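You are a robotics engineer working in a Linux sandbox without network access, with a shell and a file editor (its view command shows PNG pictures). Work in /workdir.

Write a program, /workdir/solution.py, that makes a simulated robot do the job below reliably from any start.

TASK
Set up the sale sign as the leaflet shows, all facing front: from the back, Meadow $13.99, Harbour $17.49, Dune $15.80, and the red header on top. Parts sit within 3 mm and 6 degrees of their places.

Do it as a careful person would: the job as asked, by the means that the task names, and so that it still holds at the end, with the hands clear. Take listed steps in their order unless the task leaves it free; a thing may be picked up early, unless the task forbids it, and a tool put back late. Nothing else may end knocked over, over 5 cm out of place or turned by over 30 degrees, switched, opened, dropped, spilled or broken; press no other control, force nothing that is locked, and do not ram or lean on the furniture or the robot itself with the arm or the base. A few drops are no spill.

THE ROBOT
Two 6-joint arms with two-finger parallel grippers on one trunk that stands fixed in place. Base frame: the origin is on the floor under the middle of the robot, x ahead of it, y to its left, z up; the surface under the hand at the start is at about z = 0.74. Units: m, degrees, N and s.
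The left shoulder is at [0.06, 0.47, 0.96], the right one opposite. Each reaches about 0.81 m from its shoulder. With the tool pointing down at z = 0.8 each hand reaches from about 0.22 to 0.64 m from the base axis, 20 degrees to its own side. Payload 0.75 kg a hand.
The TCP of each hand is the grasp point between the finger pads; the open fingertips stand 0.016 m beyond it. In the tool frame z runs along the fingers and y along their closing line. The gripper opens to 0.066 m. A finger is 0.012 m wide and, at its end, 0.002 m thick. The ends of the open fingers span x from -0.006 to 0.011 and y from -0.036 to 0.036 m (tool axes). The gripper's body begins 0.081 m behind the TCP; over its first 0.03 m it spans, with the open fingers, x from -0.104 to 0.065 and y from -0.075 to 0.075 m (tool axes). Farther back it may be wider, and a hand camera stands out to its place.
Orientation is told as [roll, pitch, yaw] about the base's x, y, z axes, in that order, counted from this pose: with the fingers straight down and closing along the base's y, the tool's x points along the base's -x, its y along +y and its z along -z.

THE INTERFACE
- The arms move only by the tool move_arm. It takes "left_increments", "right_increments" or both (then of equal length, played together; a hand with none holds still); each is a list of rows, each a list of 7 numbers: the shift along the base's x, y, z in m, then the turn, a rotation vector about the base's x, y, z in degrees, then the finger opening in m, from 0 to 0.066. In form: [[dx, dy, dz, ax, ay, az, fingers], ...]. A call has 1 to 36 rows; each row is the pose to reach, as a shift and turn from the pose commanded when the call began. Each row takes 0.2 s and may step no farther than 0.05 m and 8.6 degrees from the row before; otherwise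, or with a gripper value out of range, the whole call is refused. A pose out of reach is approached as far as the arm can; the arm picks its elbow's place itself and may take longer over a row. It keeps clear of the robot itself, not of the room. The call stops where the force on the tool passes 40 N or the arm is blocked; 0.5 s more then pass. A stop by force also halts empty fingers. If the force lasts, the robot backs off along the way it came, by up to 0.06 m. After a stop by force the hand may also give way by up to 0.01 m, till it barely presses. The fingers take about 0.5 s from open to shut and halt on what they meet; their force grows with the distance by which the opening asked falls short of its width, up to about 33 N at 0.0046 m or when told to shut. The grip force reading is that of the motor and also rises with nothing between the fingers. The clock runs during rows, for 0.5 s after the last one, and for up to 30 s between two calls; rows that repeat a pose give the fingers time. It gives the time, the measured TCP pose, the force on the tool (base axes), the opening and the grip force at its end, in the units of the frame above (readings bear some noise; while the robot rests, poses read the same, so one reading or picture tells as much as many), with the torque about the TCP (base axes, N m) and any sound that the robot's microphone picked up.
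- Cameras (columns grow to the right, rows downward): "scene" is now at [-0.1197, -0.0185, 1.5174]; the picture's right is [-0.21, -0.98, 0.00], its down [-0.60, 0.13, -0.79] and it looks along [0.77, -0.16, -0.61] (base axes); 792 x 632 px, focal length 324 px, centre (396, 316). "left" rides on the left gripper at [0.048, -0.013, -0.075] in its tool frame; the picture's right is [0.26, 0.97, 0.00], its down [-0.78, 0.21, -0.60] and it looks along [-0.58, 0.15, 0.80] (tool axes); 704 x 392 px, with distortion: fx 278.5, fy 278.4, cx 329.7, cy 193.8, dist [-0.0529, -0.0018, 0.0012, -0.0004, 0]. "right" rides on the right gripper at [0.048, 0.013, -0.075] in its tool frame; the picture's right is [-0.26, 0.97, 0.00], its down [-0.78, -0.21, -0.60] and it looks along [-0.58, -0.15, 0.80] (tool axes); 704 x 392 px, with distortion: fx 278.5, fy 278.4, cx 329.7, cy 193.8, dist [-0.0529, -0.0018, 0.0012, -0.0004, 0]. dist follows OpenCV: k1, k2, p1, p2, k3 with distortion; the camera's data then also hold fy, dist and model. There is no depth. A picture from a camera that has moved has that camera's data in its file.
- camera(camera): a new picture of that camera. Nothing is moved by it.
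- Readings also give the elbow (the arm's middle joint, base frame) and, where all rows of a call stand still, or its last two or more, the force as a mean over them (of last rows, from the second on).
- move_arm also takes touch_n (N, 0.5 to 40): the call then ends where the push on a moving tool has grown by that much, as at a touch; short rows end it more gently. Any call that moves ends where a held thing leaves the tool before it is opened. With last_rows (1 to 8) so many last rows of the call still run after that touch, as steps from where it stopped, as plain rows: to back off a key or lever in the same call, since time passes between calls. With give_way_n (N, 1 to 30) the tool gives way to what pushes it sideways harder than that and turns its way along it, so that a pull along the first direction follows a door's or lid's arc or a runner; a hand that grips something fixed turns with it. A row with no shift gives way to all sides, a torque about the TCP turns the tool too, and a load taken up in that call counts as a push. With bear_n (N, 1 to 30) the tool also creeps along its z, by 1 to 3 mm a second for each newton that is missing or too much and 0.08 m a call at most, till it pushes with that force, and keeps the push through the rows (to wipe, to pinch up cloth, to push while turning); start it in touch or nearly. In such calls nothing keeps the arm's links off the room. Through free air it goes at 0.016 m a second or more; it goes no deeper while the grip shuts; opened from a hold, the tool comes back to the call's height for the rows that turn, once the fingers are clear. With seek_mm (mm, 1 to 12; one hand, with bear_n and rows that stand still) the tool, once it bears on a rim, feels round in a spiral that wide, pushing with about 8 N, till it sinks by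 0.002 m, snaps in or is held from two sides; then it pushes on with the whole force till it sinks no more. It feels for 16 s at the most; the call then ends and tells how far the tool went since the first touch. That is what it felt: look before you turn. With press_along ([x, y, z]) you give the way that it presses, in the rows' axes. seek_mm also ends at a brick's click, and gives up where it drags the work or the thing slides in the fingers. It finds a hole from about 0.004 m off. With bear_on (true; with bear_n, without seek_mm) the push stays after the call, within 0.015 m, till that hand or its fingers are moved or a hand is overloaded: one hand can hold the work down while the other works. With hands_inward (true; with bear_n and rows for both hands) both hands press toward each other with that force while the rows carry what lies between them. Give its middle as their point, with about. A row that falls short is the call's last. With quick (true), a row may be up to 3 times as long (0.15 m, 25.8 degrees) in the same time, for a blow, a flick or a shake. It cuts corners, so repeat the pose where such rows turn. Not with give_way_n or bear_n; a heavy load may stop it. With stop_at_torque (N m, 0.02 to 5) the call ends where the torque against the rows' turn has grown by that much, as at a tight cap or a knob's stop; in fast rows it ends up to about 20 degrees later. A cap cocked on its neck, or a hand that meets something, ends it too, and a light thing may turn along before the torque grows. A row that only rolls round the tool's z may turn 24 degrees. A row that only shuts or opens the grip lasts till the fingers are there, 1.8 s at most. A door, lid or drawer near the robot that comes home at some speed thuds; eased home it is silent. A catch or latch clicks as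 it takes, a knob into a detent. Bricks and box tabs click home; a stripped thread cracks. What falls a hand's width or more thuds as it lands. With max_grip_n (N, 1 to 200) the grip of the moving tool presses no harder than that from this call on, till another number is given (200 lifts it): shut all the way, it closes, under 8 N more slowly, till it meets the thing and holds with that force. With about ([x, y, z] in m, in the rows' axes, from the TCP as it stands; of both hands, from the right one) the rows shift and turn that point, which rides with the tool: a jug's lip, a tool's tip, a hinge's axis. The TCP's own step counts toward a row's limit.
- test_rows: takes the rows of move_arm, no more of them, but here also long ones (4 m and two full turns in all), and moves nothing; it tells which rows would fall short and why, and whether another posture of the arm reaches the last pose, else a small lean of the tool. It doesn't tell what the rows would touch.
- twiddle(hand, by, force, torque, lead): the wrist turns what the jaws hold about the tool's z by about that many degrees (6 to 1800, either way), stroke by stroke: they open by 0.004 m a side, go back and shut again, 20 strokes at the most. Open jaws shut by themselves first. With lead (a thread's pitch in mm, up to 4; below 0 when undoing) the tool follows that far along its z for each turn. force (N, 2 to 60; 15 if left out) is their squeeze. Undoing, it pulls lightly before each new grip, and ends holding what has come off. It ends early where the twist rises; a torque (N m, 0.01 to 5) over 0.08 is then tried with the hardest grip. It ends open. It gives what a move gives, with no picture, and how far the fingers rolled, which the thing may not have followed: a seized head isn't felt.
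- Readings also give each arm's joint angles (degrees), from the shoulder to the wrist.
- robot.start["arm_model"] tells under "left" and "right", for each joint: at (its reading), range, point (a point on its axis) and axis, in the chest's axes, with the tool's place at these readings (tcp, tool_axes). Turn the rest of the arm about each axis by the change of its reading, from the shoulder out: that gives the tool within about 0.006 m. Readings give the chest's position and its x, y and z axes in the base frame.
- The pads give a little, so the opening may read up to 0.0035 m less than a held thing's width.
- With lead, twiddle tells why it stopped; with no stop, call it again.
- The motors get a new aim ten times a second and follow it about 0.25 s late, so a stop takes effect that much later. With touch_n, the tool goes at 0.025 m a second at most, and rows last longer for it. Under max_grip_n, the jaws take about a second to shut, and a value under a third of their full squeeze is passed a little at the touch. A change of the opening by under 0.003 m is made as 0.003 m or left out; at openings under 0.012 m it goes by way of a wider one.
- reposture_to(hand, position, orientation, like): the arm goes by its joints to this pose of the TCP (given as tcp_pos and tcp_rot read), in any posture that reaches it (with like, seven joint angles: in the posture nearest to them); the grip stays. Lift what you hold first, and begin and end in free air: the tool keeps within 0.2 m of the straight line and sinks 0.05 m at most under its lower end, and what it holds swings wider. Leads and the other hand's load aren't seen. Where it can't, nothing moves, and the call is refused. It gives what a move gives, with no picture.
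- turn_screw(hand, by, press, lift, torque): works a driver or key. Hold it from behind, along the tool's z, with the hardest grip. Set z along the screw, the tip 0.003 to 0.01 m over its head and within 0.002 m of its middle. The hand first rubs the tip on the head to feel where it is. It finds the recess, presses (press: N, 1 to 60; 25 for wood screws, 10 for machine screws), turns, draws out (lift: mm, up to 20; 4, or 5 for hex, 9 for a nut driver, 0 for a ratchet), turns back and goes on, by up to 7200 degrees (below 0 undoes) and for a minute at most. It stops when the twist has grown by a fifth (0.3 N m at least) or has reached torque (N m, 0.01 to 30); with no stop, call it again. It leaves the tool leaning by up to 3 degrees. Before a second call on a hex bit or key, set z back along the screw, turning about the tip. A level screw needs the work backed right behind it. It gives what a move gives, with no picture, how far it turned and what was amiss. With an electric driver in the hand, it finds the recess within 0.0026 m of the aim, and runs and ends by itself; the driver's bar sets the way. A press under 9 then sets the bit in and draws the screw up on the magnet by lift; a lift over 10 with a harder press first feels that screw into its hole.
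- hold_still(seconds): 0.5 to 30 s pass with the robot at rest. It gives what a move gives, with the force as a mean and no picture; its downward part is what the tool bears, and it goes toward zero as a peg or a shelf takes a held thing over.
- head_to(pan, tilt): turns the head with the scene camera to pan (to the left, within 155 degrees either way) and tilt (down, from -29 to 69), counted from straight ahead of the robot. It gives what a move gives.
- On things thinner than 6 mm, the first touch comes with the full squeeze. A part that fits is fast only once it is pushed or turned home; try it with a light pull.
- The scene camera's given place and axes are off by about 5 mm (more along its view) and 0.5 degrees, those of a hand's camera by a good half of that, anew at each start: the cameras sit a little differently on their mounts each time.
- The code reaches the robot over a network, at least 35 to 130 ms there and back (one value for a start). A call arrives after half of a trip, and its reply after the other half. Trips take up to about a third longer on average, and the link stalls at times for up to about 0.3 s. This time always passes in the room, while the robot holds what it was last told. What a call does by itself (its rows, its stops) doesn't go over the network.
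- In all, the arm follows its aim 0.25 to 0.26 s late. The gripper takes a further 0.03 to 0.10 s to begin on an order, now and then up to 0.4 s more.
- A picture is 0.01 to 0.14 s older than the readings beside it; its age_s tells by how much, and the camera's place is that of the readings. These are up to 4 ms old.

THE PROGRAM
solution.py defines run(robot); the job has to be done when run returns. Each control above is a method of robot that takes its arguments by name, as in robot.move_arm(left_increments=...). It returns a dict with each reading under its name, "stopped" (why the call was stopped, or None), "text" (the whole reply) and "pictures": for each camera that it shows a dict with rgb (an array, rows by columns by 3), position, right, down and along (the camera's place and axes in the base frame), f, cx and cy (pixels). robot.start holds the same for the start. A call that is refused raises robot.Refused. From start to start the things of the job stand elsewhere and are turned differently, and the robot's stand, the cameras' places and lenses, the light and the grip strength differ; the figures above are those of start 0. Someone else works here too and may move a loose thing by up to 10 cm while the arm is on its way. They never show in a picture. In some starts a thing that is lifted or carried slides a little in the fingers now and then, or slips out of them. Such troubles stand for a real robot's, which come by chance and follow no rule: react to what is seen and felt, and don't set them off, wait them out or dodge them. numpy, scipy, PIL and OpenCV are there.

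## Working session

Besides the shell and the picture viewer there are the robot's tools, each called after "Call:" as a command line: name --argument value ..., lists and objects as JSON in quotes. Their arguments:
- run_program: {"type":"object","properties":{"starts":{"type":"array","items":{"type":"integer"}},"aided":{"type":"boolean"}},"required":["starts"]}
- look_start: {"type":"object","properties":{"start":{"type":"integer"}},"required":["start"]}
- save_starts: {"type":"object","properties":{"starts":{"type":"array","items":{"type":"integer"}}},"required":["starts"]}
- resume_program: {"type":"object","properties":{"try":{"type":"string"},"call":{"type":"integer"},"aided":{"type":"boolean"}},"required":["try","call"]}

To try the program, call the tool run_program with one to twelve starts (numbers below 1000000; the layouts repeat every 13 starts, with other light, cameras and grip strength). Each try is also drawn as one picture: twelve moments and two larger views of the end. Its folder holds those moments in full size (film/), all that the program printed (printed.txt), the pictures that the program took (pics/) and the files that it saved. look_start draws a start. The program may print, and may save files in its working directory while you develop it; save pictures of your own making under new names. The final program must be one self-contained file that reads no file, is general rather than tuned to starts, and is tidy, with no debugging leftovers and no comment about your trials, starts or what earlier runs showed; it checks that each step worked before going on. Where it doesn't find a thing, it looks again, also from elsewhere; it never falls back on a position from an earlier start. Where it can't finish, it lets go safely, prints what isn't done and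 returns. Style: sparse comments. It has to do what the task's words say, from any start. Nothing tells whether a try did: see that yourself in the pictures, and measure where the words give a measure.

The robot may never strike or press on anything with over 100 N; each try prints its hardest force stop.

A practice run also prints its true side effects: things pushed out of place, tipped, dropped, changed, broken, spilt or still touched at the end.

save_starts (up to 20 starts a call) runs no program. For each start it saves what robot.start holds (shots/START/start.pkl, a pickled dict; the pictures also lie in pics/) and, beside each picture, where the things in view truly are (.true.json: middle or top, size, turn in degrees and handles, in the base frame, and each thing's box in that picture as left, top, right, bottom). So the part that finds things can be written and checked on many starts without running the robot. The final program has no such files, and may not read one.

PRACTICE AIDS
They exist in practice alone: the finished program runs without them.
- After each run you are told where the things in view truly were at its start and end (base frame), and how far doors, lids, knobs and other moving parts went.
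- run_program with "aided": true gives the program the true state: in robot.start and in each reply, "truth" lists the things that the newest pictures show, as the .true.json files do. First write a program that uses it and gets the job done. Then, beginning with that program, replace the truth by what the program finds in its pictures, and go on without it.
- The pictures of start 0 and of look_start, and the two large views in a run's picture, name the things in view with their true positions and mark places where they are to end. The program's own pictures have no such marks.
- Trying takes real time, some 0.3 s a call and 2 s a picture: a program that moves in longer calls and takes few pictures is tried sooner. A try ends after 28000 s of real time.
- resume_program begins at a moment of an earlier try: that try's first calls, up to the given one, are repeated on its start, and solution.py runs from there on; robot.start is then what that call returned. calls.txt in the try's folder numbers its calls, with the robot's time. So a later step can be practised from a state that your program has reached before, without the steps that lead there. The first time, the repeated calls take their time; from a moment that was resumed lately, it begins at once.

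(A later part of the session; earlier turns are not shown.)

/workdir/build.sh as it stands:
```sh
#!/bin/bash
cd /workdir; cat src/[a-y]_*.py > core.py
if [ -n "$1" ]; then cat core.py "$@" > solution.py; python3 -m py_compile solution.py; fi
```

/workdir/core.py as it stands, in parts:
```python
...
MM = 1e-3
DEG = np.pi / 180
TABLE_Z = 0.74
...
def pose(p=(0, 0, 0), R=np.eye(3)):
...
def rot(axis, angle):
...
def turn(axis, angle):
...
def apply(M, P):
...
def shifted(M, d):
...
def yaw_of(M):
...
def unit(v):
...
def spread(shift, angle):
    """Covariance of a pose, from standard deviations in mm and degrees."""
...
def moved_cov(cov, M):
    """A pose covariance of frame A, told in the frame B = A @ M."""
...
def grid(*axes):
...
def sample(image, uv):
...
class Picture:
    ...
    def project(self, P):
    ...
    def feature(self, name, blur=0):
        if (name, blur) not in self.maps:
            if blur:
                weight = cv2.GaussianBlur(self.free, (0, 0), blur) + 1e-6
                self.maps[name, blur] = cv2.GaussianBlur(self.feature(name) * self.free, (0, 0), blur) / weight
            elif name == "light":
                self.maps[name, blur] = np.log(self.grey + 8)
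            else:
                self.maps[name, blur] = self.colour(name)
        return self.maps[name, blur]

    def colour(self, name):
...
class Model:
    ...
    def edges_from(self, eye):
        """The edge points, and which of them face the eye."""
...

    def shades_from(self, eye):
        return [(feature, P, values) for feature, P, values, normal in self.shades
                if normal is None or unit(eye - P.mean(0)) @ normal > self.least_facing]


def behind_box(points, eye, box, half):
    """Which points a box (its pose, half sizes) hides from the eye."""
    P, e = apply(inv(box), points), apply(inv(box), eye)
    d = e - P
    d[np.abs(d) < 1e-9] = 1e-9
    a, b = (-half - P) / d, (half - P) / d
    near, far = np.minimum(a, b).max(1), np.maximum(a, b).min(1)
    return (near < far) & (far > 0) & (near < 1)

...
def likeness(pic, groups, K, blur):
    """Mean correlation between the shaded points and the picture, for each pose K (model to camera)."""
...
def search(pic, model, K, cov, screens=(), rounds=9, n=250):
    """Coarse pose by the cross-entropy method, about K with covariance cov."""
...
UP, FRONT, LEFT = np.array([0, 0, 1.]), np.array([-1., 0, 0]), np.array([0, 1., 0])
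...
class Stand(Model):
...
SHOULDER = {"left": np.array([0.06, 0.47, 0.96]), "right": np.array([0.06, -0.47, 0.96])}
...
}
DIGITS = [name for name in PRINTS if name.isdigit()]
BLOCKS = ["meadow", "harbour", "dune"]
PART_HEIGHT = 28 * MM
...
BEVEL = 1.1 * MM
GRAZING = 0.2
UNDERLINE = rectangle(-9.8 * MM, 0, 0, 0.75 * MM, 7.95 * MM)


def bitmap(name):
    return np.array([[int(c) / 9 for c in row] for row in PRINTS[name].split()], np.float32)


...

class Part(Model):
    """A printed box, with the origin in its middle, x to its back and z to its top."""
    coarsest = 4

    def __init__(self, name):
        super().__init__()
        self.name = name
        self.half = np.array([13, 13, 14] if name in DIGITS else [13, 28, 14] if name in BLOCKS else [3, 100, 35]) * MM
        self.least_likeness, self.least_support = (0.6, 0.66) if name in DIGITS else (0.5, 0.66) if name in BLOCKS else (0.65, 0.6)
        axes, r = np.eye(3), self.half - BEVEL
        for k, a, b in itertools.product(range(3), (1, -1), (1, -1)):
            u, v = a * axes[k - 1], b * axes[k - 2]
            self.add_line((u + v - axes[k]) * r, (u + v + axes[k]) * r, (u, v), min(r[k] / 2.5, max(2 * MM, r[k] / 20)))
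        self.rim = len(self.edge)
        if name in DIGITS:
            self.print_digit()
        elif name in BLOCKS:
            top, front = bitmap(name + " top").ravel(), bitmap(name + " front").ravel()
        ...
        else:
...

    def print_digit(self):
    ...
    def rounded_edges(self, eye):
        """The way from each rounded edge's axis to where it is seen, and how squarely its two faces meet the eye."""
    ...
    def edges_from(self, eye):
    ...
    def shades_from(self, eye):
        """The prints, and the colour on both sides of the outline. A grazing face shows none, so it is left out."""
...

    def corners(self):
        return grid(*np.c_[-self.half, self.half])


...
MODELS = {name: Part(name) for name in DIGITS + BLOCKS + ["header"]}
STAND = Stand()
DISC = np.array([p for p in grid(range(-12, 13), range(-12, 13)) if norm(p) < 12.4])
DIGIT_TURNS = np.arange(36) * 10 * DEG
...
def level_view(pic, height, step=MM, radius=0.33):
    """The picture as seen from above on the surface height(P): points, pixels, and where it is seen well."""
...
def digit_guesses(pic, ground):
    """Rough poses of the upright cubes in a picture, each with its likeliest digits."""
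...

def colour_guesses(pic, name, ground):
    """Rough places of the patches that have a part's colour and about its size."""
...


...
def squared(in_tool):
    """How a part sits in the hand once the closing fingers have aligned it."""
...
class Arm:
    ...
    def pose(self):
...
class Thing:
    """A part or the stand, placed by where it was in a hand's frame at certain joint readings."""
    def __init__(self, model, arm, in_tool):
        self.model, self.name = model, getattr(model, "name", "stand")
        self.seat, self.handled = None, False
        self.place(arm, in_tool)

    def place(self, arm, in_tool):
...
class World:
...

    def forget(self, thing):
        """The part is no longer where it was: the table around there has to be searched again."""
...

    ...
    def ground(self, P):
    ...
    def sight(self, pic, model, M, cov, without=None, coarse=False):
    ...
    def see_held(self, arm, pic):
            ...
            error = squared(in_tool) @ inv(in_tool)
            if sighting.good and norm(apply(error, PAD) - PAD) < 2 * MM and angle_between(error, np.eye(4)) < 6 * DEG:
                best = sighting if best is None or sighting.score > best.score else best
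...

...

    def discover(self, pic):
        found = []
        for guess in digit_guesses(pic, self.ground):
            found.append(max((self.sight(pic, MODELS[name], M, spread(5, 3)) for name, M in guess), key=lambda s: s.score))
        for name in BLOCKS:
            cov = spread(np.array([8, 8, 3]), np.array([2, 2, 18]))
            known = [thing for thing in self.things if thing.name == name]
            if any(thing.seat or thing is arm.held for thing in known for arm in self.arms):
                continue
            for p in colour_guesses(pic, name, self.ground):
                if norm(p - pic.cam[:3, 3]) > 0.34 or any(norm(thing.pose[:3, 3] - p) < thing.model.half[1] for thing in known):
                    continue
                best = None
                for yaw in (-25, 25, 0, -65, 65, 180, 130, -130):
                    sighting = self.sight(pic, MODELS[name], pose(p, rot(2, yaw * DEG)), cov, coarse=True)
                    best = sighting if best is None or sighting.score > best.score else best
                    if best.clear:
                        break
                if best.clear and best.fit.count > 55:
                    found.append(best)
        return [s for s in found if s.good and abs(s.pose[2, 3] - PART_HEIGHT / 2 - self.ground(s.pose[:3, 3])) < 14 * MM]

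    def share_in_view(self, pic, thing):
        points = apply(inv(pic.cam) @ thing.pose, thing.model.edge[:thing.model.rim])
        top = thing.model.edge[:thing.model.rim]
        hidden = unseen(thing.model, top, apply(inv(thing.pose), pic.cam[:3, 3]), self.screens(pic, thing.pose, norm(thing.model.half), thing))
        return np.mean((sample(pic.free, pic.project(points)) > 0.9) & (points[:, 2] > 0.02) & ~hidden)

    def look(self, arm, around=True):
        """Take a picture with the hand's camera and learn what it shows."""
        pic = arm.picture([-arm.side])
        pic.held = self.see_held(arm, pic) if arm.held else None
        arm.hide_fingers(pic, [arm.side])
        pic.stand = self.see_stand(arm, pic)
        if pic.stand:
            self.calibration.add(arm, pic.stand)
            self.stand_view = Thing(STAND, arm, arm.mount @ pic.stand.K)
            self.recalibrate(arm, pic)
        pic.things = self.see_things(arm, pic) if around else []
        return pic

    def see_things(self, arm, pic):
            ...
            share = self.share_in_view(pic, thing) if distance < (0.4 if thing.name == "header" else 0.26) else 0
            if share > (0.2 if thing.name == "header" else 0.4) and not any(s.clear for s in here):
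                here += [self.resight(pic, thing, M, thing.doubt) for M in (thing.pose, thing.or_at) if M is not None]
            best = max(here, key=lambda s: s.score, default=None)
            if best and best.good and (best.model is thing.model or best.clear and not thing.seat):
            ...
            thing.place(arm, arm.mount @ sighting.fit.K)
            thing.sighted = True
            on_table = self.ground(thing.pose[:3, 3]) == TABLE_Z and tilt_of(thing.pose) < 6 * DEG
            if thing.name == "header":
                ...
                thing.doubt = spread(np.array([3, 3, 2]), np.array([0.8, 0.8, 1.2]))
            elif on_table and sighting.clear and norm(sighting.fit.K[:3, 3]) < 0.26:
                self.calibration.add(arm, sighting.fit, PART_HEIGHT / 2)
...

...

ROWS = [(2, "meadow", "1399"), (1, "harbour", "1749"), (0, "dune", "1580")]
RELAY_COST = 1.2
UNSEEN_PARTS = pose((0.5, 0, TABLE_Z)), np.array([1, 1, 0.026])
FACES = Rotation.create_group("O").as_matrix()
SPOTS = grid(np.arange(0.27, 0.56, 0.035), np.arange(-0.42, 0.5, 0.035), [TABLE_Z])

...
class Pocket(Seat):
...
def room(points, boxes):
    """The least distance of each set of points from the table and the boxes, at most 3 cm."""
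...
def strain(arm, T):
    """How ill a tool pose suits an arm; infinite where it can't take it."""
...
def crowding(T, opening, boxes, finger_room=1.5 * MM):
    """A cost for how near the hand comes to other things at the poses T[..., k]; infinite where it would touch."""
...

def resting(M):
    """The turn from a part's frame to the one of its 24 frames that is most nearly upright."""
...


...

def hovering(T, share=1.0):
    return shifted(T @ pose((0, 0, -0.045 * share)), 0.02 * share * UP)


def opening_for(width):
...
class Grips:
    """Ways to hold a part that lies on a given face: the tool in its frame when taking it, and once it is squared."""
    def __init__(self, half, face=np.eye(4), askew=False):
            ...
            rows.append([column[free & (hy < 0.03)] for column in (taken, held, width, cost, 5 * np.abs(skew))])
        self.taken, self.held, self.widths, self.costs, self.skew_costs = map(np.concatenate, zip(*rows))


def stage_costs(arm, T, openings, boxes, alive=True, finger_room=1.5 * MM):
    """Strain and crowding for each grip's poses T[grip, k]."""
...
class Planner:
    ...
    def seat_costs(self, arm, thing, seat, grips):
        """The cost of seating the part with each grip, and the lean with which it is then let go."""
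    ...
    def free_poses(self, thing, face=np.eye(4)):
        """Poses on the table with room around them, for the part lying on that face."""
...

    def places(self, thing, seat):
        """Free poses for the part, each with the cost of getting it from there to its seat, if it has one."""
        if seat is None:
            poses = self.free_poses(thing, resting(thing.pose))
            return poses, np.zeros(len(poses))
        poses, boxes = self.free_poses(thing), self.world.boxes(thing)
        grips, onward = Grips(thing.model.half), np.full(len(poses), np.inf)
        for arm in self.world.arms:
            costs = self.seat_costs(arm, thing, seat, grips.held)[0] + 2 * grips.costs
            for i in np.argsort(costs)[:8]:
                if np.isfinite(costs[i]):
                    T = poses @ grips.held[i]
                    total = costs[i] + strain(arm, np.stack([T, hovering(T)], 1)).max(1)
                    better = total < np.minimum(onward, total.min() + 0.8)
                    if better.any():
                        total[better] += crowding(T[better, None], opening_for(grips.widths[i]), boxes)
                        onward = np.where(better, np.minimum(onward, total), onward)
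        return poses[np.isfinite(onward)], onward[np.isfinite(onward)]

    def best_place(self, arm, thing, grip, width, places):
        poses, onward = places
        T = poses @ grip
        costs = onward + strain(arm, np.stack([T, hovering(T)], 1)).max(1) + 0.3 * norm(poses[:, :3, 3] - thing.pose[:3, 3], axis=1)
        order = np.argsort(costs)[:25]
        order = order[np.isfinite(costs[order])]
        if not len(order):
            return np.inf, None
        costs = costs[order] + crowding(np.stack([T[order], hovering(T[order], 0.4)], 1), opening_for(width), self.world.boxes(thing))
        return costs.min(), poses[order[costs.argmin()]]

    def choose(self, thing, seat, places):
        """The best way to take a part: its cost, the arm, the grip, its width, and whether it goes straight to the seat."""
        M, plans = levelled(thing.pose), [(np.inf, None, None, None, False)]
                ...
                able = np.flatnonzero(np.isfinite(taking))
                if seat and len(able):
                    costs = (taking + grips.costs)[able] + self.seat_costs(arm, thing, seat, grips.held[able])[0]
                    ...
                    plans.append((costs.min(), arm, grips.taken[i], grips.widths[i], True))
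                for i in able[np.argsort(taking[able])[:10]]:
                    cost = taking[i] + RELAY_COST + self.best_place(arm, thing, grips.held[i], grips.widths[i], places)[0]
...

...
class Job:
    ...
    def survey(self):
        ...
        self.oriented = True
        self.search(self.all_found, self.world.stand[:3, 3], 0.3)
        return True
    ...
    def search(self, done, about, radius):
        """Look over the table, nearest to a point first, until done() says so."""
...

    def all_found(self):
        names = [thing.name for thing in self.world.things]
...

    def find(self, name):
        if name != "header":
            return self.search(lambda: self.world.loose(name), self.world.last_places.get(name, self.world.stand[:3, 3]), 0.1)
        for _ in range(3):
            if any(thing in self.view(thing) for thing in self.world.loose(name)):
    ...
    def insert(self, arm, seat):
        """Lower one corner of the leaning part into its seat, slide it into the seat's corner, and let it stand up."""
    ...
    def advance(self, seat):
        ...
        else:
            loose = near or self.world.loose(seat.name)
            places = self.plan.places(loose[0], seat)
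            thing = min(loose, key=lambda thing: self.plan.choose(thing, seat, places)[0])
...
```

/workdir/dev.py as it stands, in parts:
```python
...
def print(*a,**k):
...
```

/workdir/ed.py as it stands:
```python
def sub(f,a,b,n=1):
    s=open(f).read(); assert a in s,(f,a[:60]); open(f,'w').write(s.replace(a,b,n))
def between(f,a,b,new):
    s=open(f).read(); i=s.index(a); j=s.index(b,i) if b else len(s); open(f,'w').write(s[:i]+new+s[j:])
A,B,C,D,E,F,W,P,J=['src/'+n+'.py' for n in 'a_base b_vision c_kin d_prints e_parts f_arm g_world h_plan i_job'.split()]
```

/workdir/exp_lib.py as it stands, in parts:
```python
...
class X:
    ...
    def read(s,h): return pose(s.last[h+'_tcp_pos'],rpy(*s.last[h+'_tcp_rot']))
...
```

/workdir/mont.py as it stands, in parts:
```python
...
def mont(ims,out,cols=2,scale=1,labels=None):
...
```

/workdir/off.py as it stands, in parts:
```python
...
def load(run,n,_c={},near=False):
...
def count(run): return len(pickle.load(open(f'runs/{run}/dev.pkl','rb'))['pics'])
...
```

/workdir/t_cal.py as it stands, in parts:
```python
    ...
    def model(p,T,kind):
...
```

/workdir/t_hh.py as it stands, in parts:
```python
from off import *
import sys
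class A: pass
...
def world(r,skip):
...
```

View /workdir/v/a.png

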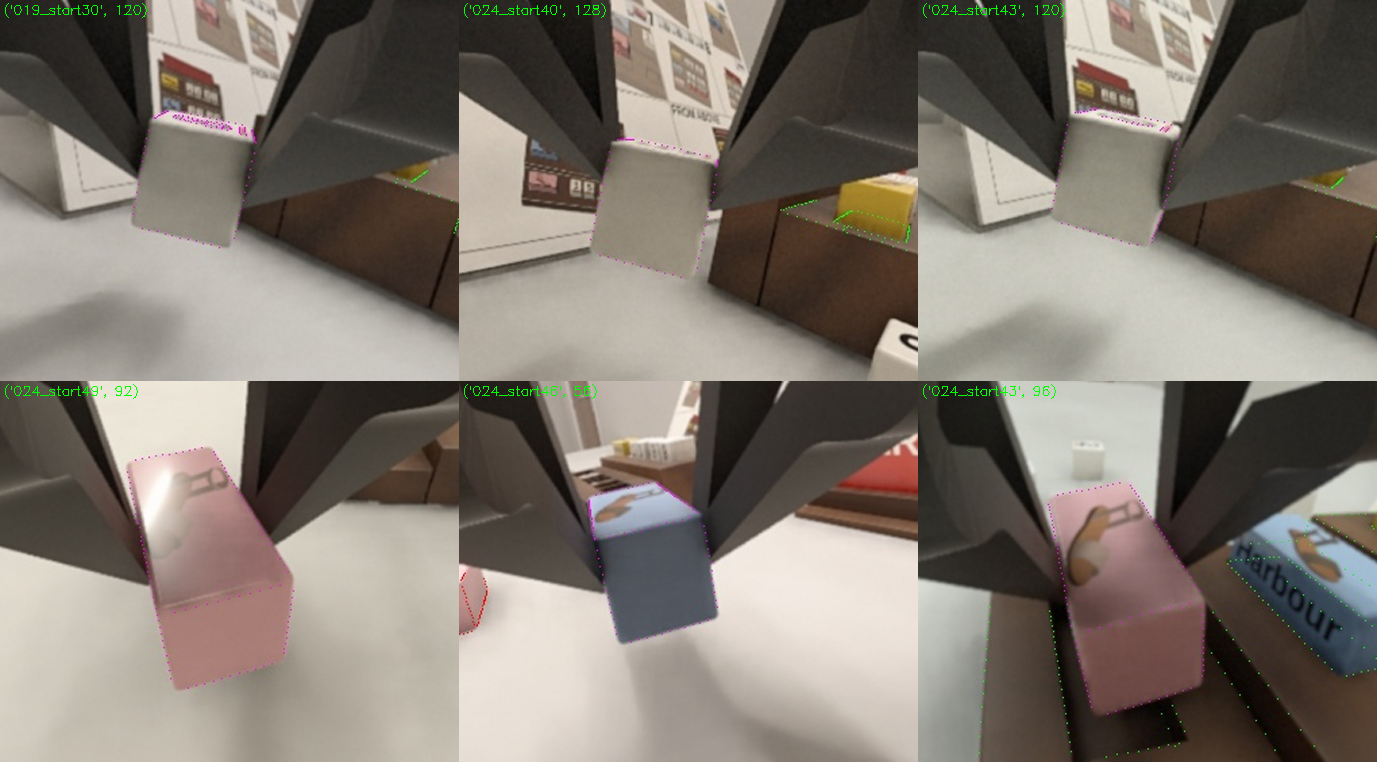

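```bash
cd /workdir; python3 - <<'E'
from ed import *
sub(B,'''            elif name == "light":
                self.maps[name, blur] = np.log(self.grey + 8)
''','''            elif name == "light":
                self.maps[name, blur] = np.log(self.grey + 8)
            elif name == "edges":
                slope = np.hypot(*np.gradient(self.feature("light", 1)))
                self.maps[name, blur] = np.clip(slope / (6 * np.median(slope[self.free > 0])) - 0.3, 0, 1)
''')
sub(E,'''    """A printed box, with the origin in its middle, x to its back and z to its top."""
    coarsest = 4

    def __init__(self, name):
        super().__init__()
        self.name = name
''','''    """A box with its origin in its middle, x to its back and z to its top. A bare one leaves out the prints."""
    coarsest = 4

    def __init__(self, name, bare=False):
        super().__init__()
        self.name, self.bare = name, bare
''')
sub(E,'''        if name in DIGITS:
            self.print_digit()
''','''        self.symmetries = pose(R=FACES[np.abs(np.abs(FACES) @ self.half - self.half).max(1) < 2 * MM])
        if bare:
            self.least_likeness, self.least_support = 0.45, 0.66
        elif name in DIGITS:
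            self.print_digit()
''')
between(E,'    def shades_from(self, eye):\n        """The prints','    def corners(self):','''    def shades_from(self, eye):
        """The prints, and the colour on both sides of the outline, but for grazing faces. Failing both, the edges."""
        groups = super().shades_from(eye)
        out, low, high = self.rounded_edges(eye)
        P = self.edge[:self.rim] + BEVEL * out
        out = out * np.clip(norm(eye - P, axis=1, keepdims=True) / 130, 0.6 * MM, 3 * MM)
        outline = low * high < 0
        if self.name not in DIGITS:
            within = [(P - d * out)[(low < GRAZING) & (high > GRAZING)] for d in (1, 2.6)]
            groups.insert(0, contrast(self.name, within, [(P + d * out)[outline] for d in (1, 2.6)]))
        return groups or [contrast("edges", [P[outline | (low > GRAZING)]], [(P + d * out)[outline] for d in (-3, 3, 6)])]

''')
sub(E,'class Part(Model):','''def contrast(feature, marked, unmarked):
    marked, unmarked = np.concatenate(marked), np.concatenate(unmarked)
    return feature, np.r_[marked, unmarked], np.r_[np.ones(len(marked)), np.zeros(len(unmarked))]


class Part(Model):''')
sub(E,'GRAZING = 0.2\n','GRAZING = 0.2\nFACES = Rotation.create_group("O").as_matrix()\n')
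sub(P,'FACES = Rotation.create_group("O").as_matrix()\n','')
sub(E,'STAND = Stand()\n','BARE = {name: Part(name, bare=True) for name in DIGITS + BLOCKS}\nSTAND = Stand()\n')
sub(E,'def colour_guesses(','''def cube_guesses(pic, ground):
    """Rough poses of bright squares at the height of a cube's top."""
    P, uv, good = level_view(pic, lambda P: ground(P) + PART_HEIGHT - MM)
    edges = sample(pic.feature("edges"), uv) * good
    bright = cv2.blur(1. * good * (sample(pic.grey, uv) > 0.5 * np.percentile(pic.grey, 90)), (21, 21)) > 0.7
    scores, turns = [], np.arange(0, 90, 7.5) * DEG
    for a in turns:
        size = np.abs(grid(range(-27, 28), range(-27, 28)) @ rot(2, a)[:2, :2]).max(1).reshape(55, 55)
        rim, beside = 1. * (np.abs(size - 13) < 1.2), 1. * (np.abs(np.abs(size - 13) - 4) < 1.2)
        scores.append(cv2.filter2D(edges, -1, rim / rim.sum() - beside / beside.sum()) * bright)
    score = np.max(scores, 0)
    peaks = np.argwhere((score == cv2.dilate(score, np.ones((9, 9)))) & (score > 0.2))
    return [pose(P[i, j] - (PART_HEIGHT / 2 - MM) * UP, rot(2, turns[np.argmax([s[i, j] for s in scores])]))
            for i, j in sorted(peaks, key=lambda at: -score[tuple(at)])]


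def colour_guesses(''')
E
./build.sh; cat > t_tu.py <<'E'
from off import *
import sys
exec(open('t_hh.py').read().split('R=[]')[0].split('import sys')[1])
ims=[];lab=[]
for run,n in (('025_start41',39),('025_start41',41),('025_start43',35),('025_start43',38),('025_start47',45),('025_start47',46),('025_start41',48),('025_start43',36)):
    pic=load(run,n); w=world(pic.r,None); im=(255*(pic.raw[...,::-1]/255)**.8).astype('u1').copy(); t=time.time()
    G=[M for M in cube_guesses(pic,w.ground) if all(norm(M[:3,3]-t.pose[:3,3])>.02 for t in w.things)]; out='%s %d n%d %.2fs'%(run,n,len(G),time.time()-t)
    for M in G[:8]:
        s=w.sight(pic,BARE['3'],M,spread(np.array([3,3,1.5]),np.array([2,2,5])),coarse=True); out+=' | %.2f %.2f n%d z%.0f'%(s.likeness,s.fit.support,s.fit.count,s.pose[2,3]*1e3)
        Q,keep=s.model.edges_from(inv(s.fit.K)[:3,3])
        for u in pic.project(apply(s.fit.K,Q[keep])): cv2.circle(im,(int(u[0]+.5),int(u[1]+.5)),1,(0,200,0) if s.clear else (0,0,255) if s.good else (255,0,0),-1)
    print(out); ims.append(im[::-1,::-1]); lab.append('%s %d'%(run,n))
mont(ims,'v/a.png',2,1,lab)
E
python3 t_tu.py
```

```text
025_start41 39 n18 0.37s | 0.63 0.64 n85 z756 | 0.51 0.83 n83 z752 | 0.66 0.65 n74 z755 | 0.19 0.38 n102 z757 | 0.57 0.74 n99 z750 | 0.47 0.62 n61 z754 | 0.59 0.63 n89 z755 | 0.34 0.48 n44 z756
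025_start41 41 n20 0.30s | 0.72 0.78 n79 z759 | 0.24 0.51 n71 z754 | 0.44 0.68 n77 z753 | 0.40 0.59 n68 z750 | 0.24 0.52 n102 z754 | 0.72 0.78 n79 z759 | 0.31 0.56 n79 z755 | 0.44 0.63 n78 z753
025_start43 35 n11 0.32s | 0.59 0.90 n102 z752 | 0.63 0.84 n55 z754 | 0.23 0.42 n79 z753 | 0.55 0.64 n53 z755 | 0.23 0.42 n79 z753 | 0.59 0.90 n102 z752 | 0.59 0.90 n102 z751 | 0.27 0.36 n102 z755
025_start43 38 n23 0.28s | 0.26 0.33 n79 z753 | 0.12 0.36 n56 z757 | 0.28 0.57 n80 z755 | 0.59 0.66 n58 z756 | 0.38 0.47 n58 z754 | 0.22 0.43 n74 z754 | 0.18 0.47 n79 z752 | 0.19 0.44 n79 z751
025_start47 45 n10 0.31s | 0.78 0.94 n102 z755 | 0.36 0.57 n79 z751 | 0.32 0.66 n79 z756 | 0.24 0.37 n92 z756 | 0.49 0.35 n62 z756 | 0.78 0.94 n102 z755 | 0.40 0.31 n54 z760 | 0.15 0.55 n56 z755
025_start47 46 n9 0.31s | 0.46 0.48 n31 z754 | 0.31 0.50 n62 z753 | 0.22 0.40 n72 z756 | 0.42 0.61 n67 z754 | 0.26 0.43 n51 z752 | 0.11 0.41 n32 z755 | 0.23 0.43 n49 z755 | 0.35 0.42 n36 z753
025_start41 48 n36 0.30s | 0.16 0.34 n79 z782 | 0.37 0.47 n68 z792 | 0.06 0.45 n78 z782 | 0.43 0.79 n68 z759 | 0.33 0.39 n69 z752 | 0.13 0.43 n79 z782 | 0.19 0.34 n92 z784 | 0.36 0.54 n68 z754
025_start43 36 n11 0.31s | 0.27 0.52 n79 z756 | 0.20 0.23 n79 z752 | 0.37 0.67 n79 z755 | 0.44 0.55 n64 z757 | 0.28 0.42 n66 z760 | 0.09 0.31 n83 z754 | 0.34 0.56 n79 z756 | 0.64 0.85 n67 z755
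```

View /workdir/v/a.png

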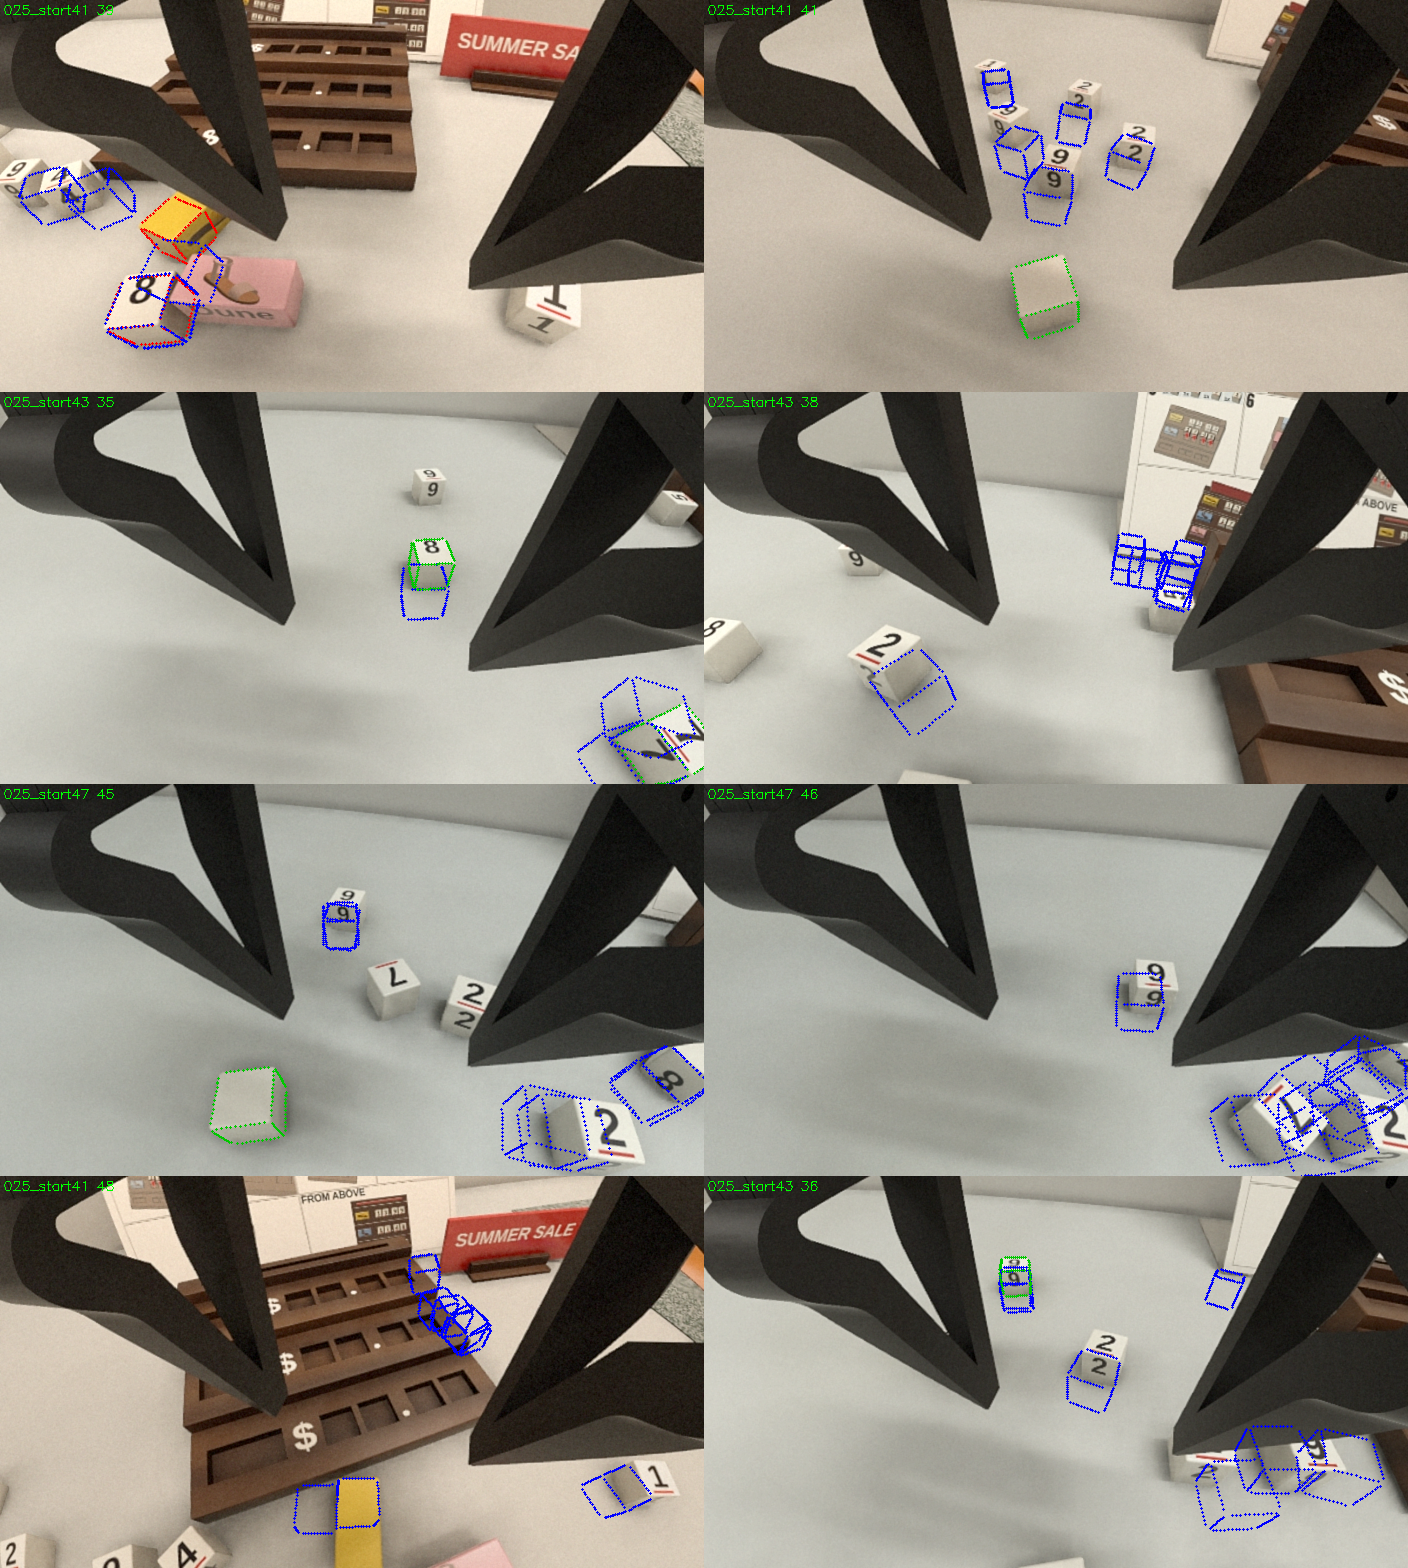

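```bash
cd /workdir; python3 - <<'E'
from ed import *
sub(E,'''        self.least_likeness, self.least_support = (0.6, 0.66) if''','''        if bare:
            self.half = np.where(self.half < 0.02, 13.5 * MM, self.half)
        self.least_likeness, self.least_support = (0.6, 0.66) if''')
sub(E,'''pose(R=FACES[np.abs(np.abs(FACES) @ self.half - self.half).max(1) < 2 * MM])''','''FACES[np.isclose(np.abs(FACES) @ self.half, self.half).all(1)]''')
sub(E,'DIGITS = [name','ROWS = [(2, "meadow", "1399"), (1, "harbour", "1749"), (0, "dune", "1580")]\nWANTED = [name for _, block, price in ROWS for name in (block, *price)]\nDIGITS = [name')
sub(P,'ROWS = [(2, "meadow", "1399"), (1, "harbour", "1749"), (0, "dune", "1580")]\n','')
sub(W,'self.seat, self.handled = None, False','self.seat, self.handled, self.votes = None, False, 0')
sub(W,'''    def forget(self, thing):''','''    def lacking(self):
        names = [thing.name for thing in self.things]
        return {name for name in WANTED if names.count(name) < WANTED.count(name)}

    def forget(self, thing):''')
sub(W,'''            if sighting.good and norm(apply(error''','''            if (sighting.good or sighting.fit.support > 0.85) and norm(apply(error''')
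between(W,'    def discover(self, pic):','    def share_in_view','''    def discover(self, pic):
        found = [max((self.sight(pic, MODELS[name], M, spread(5, 3)) for name, M in guess), key=lambda s: s.score)
                 for guess in digit_guesses(pic, self.ground)]
        for name in BLOCKS:
            known = [thing for thing in self.things if thing.name == name]
            if not any(thing.seat or thing is arm.held for thing in known for arm in self.arms):
                places = [thing.pose[:3, 3] for thing in known if not thing.model.bare]
                found += self.discover_block(pic, MODELS[name], turn(2, np.array([-25, 25, 0, -65, 65, 180, 130, -130]) * DEG), places)
        return [s for s in found + self.discover_tumbled(pic) if s.good and self.on_ground(s)]

    def on_ground(self, sighting):
        return abs(apply(sighting.pose, sighting.model.corners())[:, 2].min() - self.ground(sighting.pose[:3, 3])) < 14 * MM

    def discover_block(self, pic, model, turns, known=()):
        for p in colour_guesses(pic, model.name, self.ground):
            if norm(p - pic.cam[:3, 3]) < 0.34 and all(norm(place - p) > model.half[1] for place in known):
                for M in shifted(turns, p + (np.abs(turns[:, 2, :3]) @ model.half - model.half[2])[:, None] * UP):
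                    cov = moved_cov(spread(np.array([8, 8, 3]), np.array([2, 2, 18])), pose(R=rot(2, -yaw_of(M @ resting(M))) @ M[:3, :3]))
                    sighting = self.sight(pic, model, M, cov, coarse=True)
                    if sighting.clear and sighting.fit.count > 55:
                        return [sighting]
        return []

    def discover_tumbled(self, pic):
        """Parts that have gone missing may lie on any face, so they are sought by their shape."""
        lost, found = self.lacking() & set(self.last_places), []
        turns = turn(2, np.array([-60, 0, 60]) * DEG)
        for name in lost & set(BLOCKS):
            found += self.discover_block(pic, BARE[name], np.r_[turns, turns @ turn(0, np.pi / 2)])
        if lost - set(BLOCKS):
            def unclaimed(p):
                return norm(p - pic.cam[:3, 3]) < 0.27 and all(norm(p - thing.pose[:3, 3]) > 22 * MM for thing in self.things)

            for M in [M for M in cube_guesses(pic, self.ground) if unclaimed(M[:3, 3])][:8]:
                name = min(lost - set(BLOCKS), key=lambda name: norm(self.last_places[name] - M[:3, 3]))
                sighting = self.sight(pic, BARE[name], M, spread(np.array([3, 3, 2]), np.array([3, 3, 5])), coarse=True)
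                if sighting.clear and sighting.fit.count > 70 and unclaimed(sighting.pose[:3, 3]):
                    return found + [sighting]
        return found

    def orient(self, pic, thing):
        """Vote on which way round a tumbled part lies, by where its prints are seen and where they are not."""
        turns = thing.model.symmetries
        K = inv(thing.arm.mount) @ thing.in_tool @ pose(R=turns)
        for feature, P, values, normal in MODELS[thing.name].shades:
            facing = unit(inv(K)[:, :3, 3] - P.mean(0)) @ normal > 0.25
            in_view = sample(pic.free, pic.project(apply(K, P))).mean(1) > 0.7
            thing.votes = thing.votes + facing * in_view * (likeness(pic, [(feature, P, values)], K, 1) - 0.4)
        best = turns[np.argmax(thing.votes + 0.02 * turns[:, :, 2] @ thing.pose[2, :3] + 0.002 * np.trace(turns, axis1=1, axis2=2))]
        thing.votes = thing.votes[np.einsum("ab,ibc,jac->ij", best, turns, turns).argmax(1)]
        thing.place(thing.arm, thing.in_tool @ pose(R=best))

''')
between(W,'''            best = max(here, key=lambda s: s.score, default=None)''','''            thing.sighted = True''','''            fitting = [s for s in here if s.good and (s.model is thing.model or s.clear and not s.model.bare and not thing.seat)]
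            if fitting:
                confirmed.append((thing, max(fitting, key=lambda s: (not s.model.bare, s.score))))
            elif share > 0.85 and not thing.seat and max(s.score for s in here) < 0.7:
                self.forget(thing)
        for sighting in sorted(sightings, key=lambda s: (not s.clear, s.model.bare, -s.score)):
            if all(norm(sighting.pose[:3, 3] - s.pose[:3, 3]) > 18 * MM for _, s in confirmed):
                name = sighting.model.name
                self.things = [thing for thing in self.things if name in DIGITS or thing.name != name]
                self.things.append(Thing(sighting.model, arm, np.eye(4)))
                confirmed.append((self.things[-1], sighting))
        for thing, sighting in confirmed:
            thing.model, thing.name = sighting.model, sighting.model.name
            thing.place(arm, arm.mount @ sighting.fit.K)
''')
sub(W,'''            thing.sighted = True
''','''            thing.sighted = not thing.model.bare
''')
sub(W,'''            elif on_table and sighting.clear''','''            elif thing.model.bare:
                self.orient(pic, thing)
            elif on_table and sighting.clear''')
sub(W,"if share > (0.2 if thing.name == \"header\" else 0.4) and not any(s.clear for s in here):","if share > (0.2 if thing.name == \"header\" else 0.4) and not any(s.clear and not s.model.bare for s in here):")
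# planner
between(P,'    def places(self, thing, seat):','    def best_place(','''    def places(self, thing, seat):
        """Free poses for the part, each with the cost of getting it from there to its seat, if it has one."""
        if seat is None:
            poses = self.free_poses(thing, resting(thing.pose))
            return poses, np.zeros(len(poses))
        grips = Grips(thing.model.half)
        costs = [self.seat_costs(arm, thing, seat, grips.held)[0] + 2 * grips.costs for arm in self.world.arms]
        poses, onward = self.onward_costs(thing, np.eye(4), grips, costs)
        if thing.model.bare:
            onward = np.minimum(onward, TURN_COST / 2)
            for face in OTHER_FACES:
                grips = Grips(thing.model.half, face)
                costs = np.where(grips.raising, grips.costs + TURN_COST * (1 - face[2, 2]), np.inf)
                poses, onward = map(np.concatenate, zip((poses, onward), self.onward_costs(thing, face, grips, [costs, costs])))
        return poses[np.isfinite(onward)], onward[np.isfinite(onward)]

    def onward_costs(self, thing, face, grips, costs_by_arm):
        """Free poses on one face, and the least cost of taking the part from each with grips that cost so much."""
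        poses, boxes = self.free_poses(thing, face), self.world.boxes(thing)
        onward = np.full(len(poses), np.inf)
        for arm, costs in zip(self.world.arms, costs_by_arm):
            for i in np.argsort(costs)[:8]:
                if np.isfinite(costs[i]):
                    T = poses @ grips.held[i]
                    total = costs[i] + strain(arm, np.stack([T, hovering(T)], 1)).max(1)
                    better = total < np.minimum(onward, total.min() + 0.8)
                    if better.any():
                        total[better] += crowding(T[better, None], opening_for(grips.widths[i]), boxes)
                        onward = np.where(better, np.minimum(onward, total), onward)
        return poses, onward

''')
sub(P,'RELAY_COST = 1.2\n','RELAY_COST, TURN_COST = 1.2, 10\nOTHER_FACES = [turn(axis, a * DEG) for axis, a in ((0, 90), (0, -90), (1, 90), (1, -90), (1, 180))]\n')
sub(P,'''        self.taken, self.held, self.widths, self.costs, self.skew_costs = map(np.concatenate, zip(*rows))
''','''        self.taken, self.held, self.widths, self.costs, self.skew_costs = map(np.concatenate, zip(*rows))
        # These lean half way to a face that is nearer to the top, so that the part can be turned onto it.
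        self.raising = np.abs(self.held[:, 2, 2] + 0.707 * (2 * face[2, 2] + 1)) < 0.13
''')
sub(P,'''                if seat and len(able):''','''                if seat and len(able) and not thing.model.bare:''')
sub(P,'''                for i in able[np.argsort(taking[able])[:10]]:''','''                able = able[np.argsort(taking[able])]
                for i in np.r_[able[:10], able[grips.raising[able]][:16]]:''')
# move resting / levelled to the parts section
s=open(P).read(); i=s.index('def resting(M):'); j=s.index('def hovering('); blk=s[i:j]; open(P,'w').write(s[:i]+s[j:])
sub(E,'def bitmap(name):',blk+'def bitmap(name):')
# job
between(J,'    def all_found(self):','    def find(self','')
sub(J,'self.search(self.all_found, ','self.search(lambda: not self.world.lacking(), ')
sub(J,'''            return self.search(lambda: self.world.loose(name), self.world.last_places.get(name, self.world.stand[:3, 3]), 0.1)
''','''            self.search(lambda: name not in self.world.lacking(), self.world.last_places.get(name, self.world.stand[:3, 3]), 0.1)
            return bool(self.world.loose(name))
''')
sub(J,'''            loose = near or self.world.loose(seat.name)
''','''            loose = self.world.loose(seat.name)
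            loose = near or [thing for thing in loose if thing.model.bare] or loose
''')
E
./build.sh; cat t_plan.py | head -40
```

```text
from boot import *
import re,json,glob,sys,types
def layout(s):
    seen={}
    for f in glob.glob(f'shots/{s}/pics/*true.json'):
        for t in json.load(open(f))['things']: seen[tuple(t['centre'])]=t
    return [(kind(t['name']),pose(t['centre'],rot(2,(t['yaw']+90)*DEG))) for t in seen.values()]
def world(s):
    st=pickle.load(open(f'shots/{s}/start.pkl','rb')); r=types.SimpleNamespace(start=st); arms=[Arm(r,h) for h in('left','right')]; w=World(arms)
    w.find_stand(Picture(st['pictures']['scene'])); w.stand=pose((.471,-.11+.2*(s==2),.74))
    for k,M in layout(s):
        t=Thing(MODELS[k],arms[0],np.eye(4)); t.pose=M; w.things.append(t)
        if k=='header': w.holder=types.SimpleNamespace(pose=M)
    return w,arms
def desc(G):
    T=G@pose(PAD); y=T[:3,1]; a=np.arctan2(-y[0],y[1]); R=rot(2,-a)@T[:3,:3]
    return 'y%d t%d d%d'%(round(a/DEG),round(np.arctan2(R[0,2],-R[2,2])/DEG),round(14-T[2,3]*1e3))+(' a%d m%d'%(T[1,3]*1e3,np.arccos(min(1,abs(y[0])))/DEG+.5) if abs(T[1,3])>.03 else '')
if __name__=='__main__':
  for s in map(int,sys.argv[1:]):
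    w,arms=world(s); P=Planner(w); t0=time.time(); out=[]
    for row,block,digits in ROWS+[(3,'header','')]:
        for col,name in [(0,block)]+[(i+1,d) for i,d in enumerate(digits)][::-1 if s==2 else 1]:
            seat=Pocket(name,row,col) if row<3 else Slot(); txt=name[:3]+':'
            for leg in range(3):
                c=[]
                for th in w.things:
                    if th.name==name and not th.seat: pl=P.places(th,seat); c.append((P.choose(th,seat,pl),th,pl))
                (cost,arm,G,wd,direct),th,pl=min(c,key=lambda c:c[0][0])
                if arm is None: txt+=' NONE'; th.seat=seat; th.pose=w.stand@seat.pose; break
                txt+=' %s %s c%.1f'%(arm.hand[0],desc(G),cost)
                if direct: txt+=P.seat_costs(arm,th,seat,inv(squared(inv(G)))[None])[1][0].sum()/DEG if 0 else ' l%d,%d'%tuple((P.seat_costs(arm,th,seat,inv(squared(inv(G)))[None])[1][0]/DEG).round()); th.seat=seat; th.pose=w.stand@seat.pose; break
                th.pose=P.best_place(arm,th,inv(squared(inv(G))),wd,pl)[1]; txt+=' >(%d,%d,%d)'%(*(th.pose[:2,3]*1e3),yaw_of(th.pose)/DEG)
            out.append(txt)
    print(s,'%.0fs'%(time.time()-t0),'relays',sum(o.count('>') for o in out),' | '.join(o for o in out if 'NONE' in o or o.startswith('hea') or o.count('>')>1 or max(map(float,re.findall(r' c(\S+)',o)))>6.5),flush=True)
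```

```bash
cd /workdir; cat > t_flip.py <<'E'
from t_plan import *
rng=np.random.default_rng(int(sys.argv[1])); w,arms=world(int(sys.argv[1])); P=Planner(w)
for k in range(int(sys.argv[2])):
    name=['3','meadow','8','dune','7'][k%5]; th=w.loose(name)[0]; old=th.pose; seat=[Pocket(n,r,c) for r,b,d in ROWS for c,n in enumerate([b,*d]) if n==name][0]
    th.model=BARE[name]; face=OTHER_FACES[rng.integers(5)]; t0=time.time()
    for _ in range(1000):
        M=pose((rng.uniform(.26,.66),rng.uniform(-.45,.45),TABLE_Z+np.abs(face[:3,2])@th.model.half),rot(2,rng.uniform(0,6.3)))@inv(face)
        if room(apply(M,th.model.corners()*.99)+.012*UP,w.boxes(th))>.004: break
    th.pose=M; txt='%s (%d,%d) top %s:'%(name[:3],*(M[:2,3]*1e3),M[:3,2].round(1))
    for leg in range(6):
        pl=P.places(th,seat); cost,arm,G,wd,direct=P.choose(th,seat,pl)
        if arm is None: txt+=' NONE'; break
        T=th.pose@G; txt+=' %s c%.1f t%d'%(arm.hand[0],cost,np.sign(T[:2,2]@(T[:2,3]-SHOULDER[arm.hand][:2]))*np.arccos(-T[2,2])/DEG)
        if direct: txt+=' SEAT'; break
        th.pose=P.best_place(arm,th,inv(squared(inv(G))),wd,pl)[1]; txt+=' >(%d,%d,z%d)'%(*(th.pose[:2,3]*1e3),round(th.pose[2,2]))
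        if th.pose[2,2]>.9: th.model=MODELS[name]
    print(txt,'%.0fs'%(time.time()-t0),flush=True); th.pose=old; th.model=MODELS[name]
E
python3 t_flip.py 4 14 > v/1.txt & python3 t_flip.py 2 14 > v/2.txt; wait; cat v/1.txt v/2.txt
```

```text
3 (464,428) top [0.9 0.5 0. ]: l c3.1 t-35 >(375,69,z1) r c0.9 t29 SEAT 2s
mea (329,334) top [ 0.  0. -1.]: l c12.5 t-41 >(305,139,z0) l c6.9 t-35 >(410,-140,z1) r c4.2 t48 SEAT 4s
8 (541,398) top [-0.9  0.5  0. ]: l c2.8 t47 >(375,-35,z1) r c0.0 t0 SEAT 2s
dun (313,-1) top [ 0. -0. -1.]: l c12.5 t47 >(305,139,z0) l c3.0 t-35 >(410,-105,z1) r c0.8 t24 SEAT 6s
7 (468,127) top [-0.  0. -1.]: l c12.4 t47 >(305,139,z0) l c2.6 t-35 >(410,-70,z1) r c0.4 t11 SEAT 5s
3 (456,158) top [ 1.  -0.1  0. ]: l c11.7 t11 >(305,104,z0) r c3.2 t47 >(340,-105,z1) r c1.1 t29 SEAT 4s
mea (537,243) top [ 0.9 -0.4  0. ]: l c11.6 t11 >(305,139,z0) l c6.5 t-41 >(410,-70,z1) r c4.4 t48 SEAT 3s
8 (443,-124) top [ 0.9 -0.5  0. ]: r c11.7 t5 >(305,-140,z0) r c2.2 t-35 >(410,-70,z1) r c0.0 t0 SEAT 5s
dun (474,288) top [ 0. -0. -1.]: NONE 3s
7 (410,-136) top [-0.2 -1.   0. ]: r c2.8 t35 >(410,-70,z1) r c0.3 t11 SEAT 2s
3 (459,410) top [0.6 0.8 0. ]: l c3.3 t-35 >(270,34,z1) r c1.0 t29 SEAT 2s
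mea (418,-173) top [-0.4  0.9  0. ]: r c6.4 t-35 >(410,-175,z1) r c4.2 t48 SEAT 2s
8 (416,338) top [ 0.9 -0.5  0. ]: l c2.3 t-35 >(410,-70,z1) r c0.1 t0 SEAT 2s
dun (353,-379) top [1.  0.2 0. ]: r c2.8 t-35 >(305,69,z1) r c0.6 t24 SEAT 3s
3 (379,282) top [-0. -0. -1.]: NONE 2s
mea (282,-202) top [-0.8  0.5  0. ]: NONE 2s
8 (320,-60) top [-0.9  0.5  0. ]: r c3.8 t-35 >(410,69,z1) l c0.7 t18 SEAT 4s
dun (429,119) top [-1.   0.2  0. ]: l c2.3 t47 >(340,209,z1) l c0.0 t0 SEAT 2s
7 (416,-281) top [ 0. -0. -1.]: NONE 2s
3 (464,352) top [ 0.2 -1.   0. ]: l c4.3 t-35 >(270,-175,z1) l c1.7 t42 SEAT 2s
mea (302,-355) top [-0. -0. -1.]: NONE 2s
8 (517,-84) top [-0.1  1.   0. ]: l c5.3 t47 >(270,0,z1) l c0.6 t18 SEAT 3s
dun (505,296) top [-1.  0.  0.]: l c2.7 t47 >(375,314,z1) l c0.1 t0 SEAT 2s
7 (346,-359) top [-1.  -0.2  0. ]: r c11.8 t-11 >(270,-175,z0) r c3.8 t-35 >(305,-105,z1) l c0.7 t24 SEAT 5s
3 (442,357) top [-0.5  0.9  0. ]: l c4.3 t35 >(340,69,z1) l c1.9 t-42 SEAT 2s
mea (566,-83) top [0.3 0.9 0. ]: r c11.9 t23 >(410,34,z0) l c3.3 t35 >(410,69,z1) l c0.7 t24 SEAT 4s
8 (332,93) top [-0. -0. -1.]: l c12.5 t-35 >(340,104,z0) l c2.8 t-35 >(270,0,z1) l c0.6 t18 SEAT 7s
dun (267,299) top [-0.6  0.8  0. ]: l c11.7 t-11 >(340,139,z0) l c2.2 t-41 >(375,34,z1) l c0.0 t0 SEAT 4s
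```

```bash
cd /workdir; sed -i "s/        if arm is None: txt+=' NONE'; break/        if arm is None:\n            g=Grips(th.model.half,resting(th.pose)); txt+=' NONE room%.0f able%s'%(1e3*room(apply(th.pose,box_points(-th.model.half\/MM,th.model.half\/MM,6))+.03*UP*0+(.03-apply(th.pose,box_points(-th.model.half\/MM,th.model.half\/MM,6))[:,2:]+.74-.005)*UP,w.boxes(th)),[(np.isfinite(P.table_costs(a,th,th.pose@g.taken,g.widths)).sum(),np.isfinite(strain(a,th.pose@g.taken)).sum()) for a in arms]); break/" t_flip.py; python3 t_flip.py 4 9 | grep NONE & python3 t_flip.py 2 7 | grep NONE; wait
```

```text
3 (379,282) top [-0. -0. -1.]: NONE room25 able[(np.int64(363), np.int64(462)), (np.int64(0), np.int64(0))] 3s
mea (282,-202) top [-0.8  0.5  0. ]: NONE room25 able[(np.int64(0), np.int64(0)), (np.int64(233), np.int64(270))] 2s
7 (416,-281) top [ 0. -0. -1.]: NONE room25 able[(np.int64(0), np.int64(0)), (np.int64(281), np.int64(342))] 3s
mea (302,-355) top [-0. -0. -1.]: NONE room25 able[(np.int64(0), np.int64(0)), (np.int64(302), np.int64(359))] 2s
dun (474,288) top [ 0. -0. -1.]: NONE room-3 able[(np.int64(452), np.int64(556)), (np.int64(0), np.int64(0))] 2s
```

```bash
cd /workdir; python3 - <<'E'
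from ed import *
sub(P,'''        poses, onward = places
        T = poses @ grip
''','''        from_above = (places[0] @ grip)[:, 2, 2] < -0.48
        poses, onward = (column[from_above] for column in places)
        T = poses @ grip
''')
E
./build.sh; python3 t_flip.py 4 25 > v/1.txt & python3 t_flip.py 2 25 > v/2.txt; wait; cat v/1.txt v/2.txt | grep -v "^[^>]*>[^>]*SEAT" | cut -c1-200
```

```text
mea (329,334) top [ 0.  0. -1.]: l c12.5 t-41 >(305,139,z0) l c6.9 t-35 >(410,-140,z1) r c4.2 t48 SEAT 2s
dun (313,-1) top [ 0. -0. -1.]: l c12.5 t47 >(305,139,z0) l c3.0 t-35 >(410,-105,z1) r c0.8 t24 SEAT 3s
7 (468,127) top [-0.  0. -1.]: l c12.4 t47 >(305,139,z0) l c2.6 t-35 >(410,-70,z1) r c0.4 t11 SEAT 3s
3 (379,282) top [-0. -0. -1.]: l c12.6 t35 >(340,104,z0) l c4.2 t-35 >(340,69,z1) l c1.9 t-42 SEAT 3s/workdir/t_flip.py:14: RuntimeWarning: invalid value encountered in arccos
  T=th.pose@G; txt+=' %s c%.1f t%d'%(arm.hand[0],cost,np.sign(T[:2,2]@(T[:2,3]-SHOULDER[arm.hand][:2]))*np.arccos(-T[2,2])/DEG)
Traceback (most recent call last):
  File "/workdir/t_flip.py", line 14, in <module>
    T=th.pose@G; txt+=' %s c%.1f t%d'%(arm.hand[0],cost,np.sign(T[:2,2]@(T[:2,3]-SHOULDER[arm.hand][:2]))*np.arccos(-T[2,2])/DEG)
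                      ~~~~~~~~~~~~~~~^~~~~~~~~~~~~~~~~~~~~~~~~~~~~~~~~~~~~~~~~~~~~~~~~~~~~~~~~~~~~~~~~~~~~~~~~~~~~~~~~~~~~~~~~~~~
ValueError: cannot convert float NaN to integer
/workdir/t_flip.py:14: RuntimeWarning: invalid value encountered in arccos
  T=th.pose@G; txt+=' %s c%.1f t%d'%(arm.hand[0],cost,np.sign(T[:2,2]@(T[:2,3]-SHOULDER[arm.hand][:2]))*np.arccos(-T[2,2])/DEG)
Traceback (most recent call last):
  File "/workdir/t_flip.py", line 14, in <module>
    T=th.pose@G; txt+=' %s c%.1f t%d'%(arm.hand[0],cost,np.sign(T[:2,2]@(T[:2,3]-SHOULDER[arm.hand][:2]))*np.arccos(-T[2,2])/DEG)
                      ~~~~~~~~~~~~~~~^~~~~~~~~~~~~~~~~~~~~~~~~~~~~~~~~~~~~~~~~~~~~~~~~~~~~~~~~~~~~~~~~~~~~~~~~~~~~~~~~~~~~~~~~~~~
ValueError: cannot convert float NaN to integer
```

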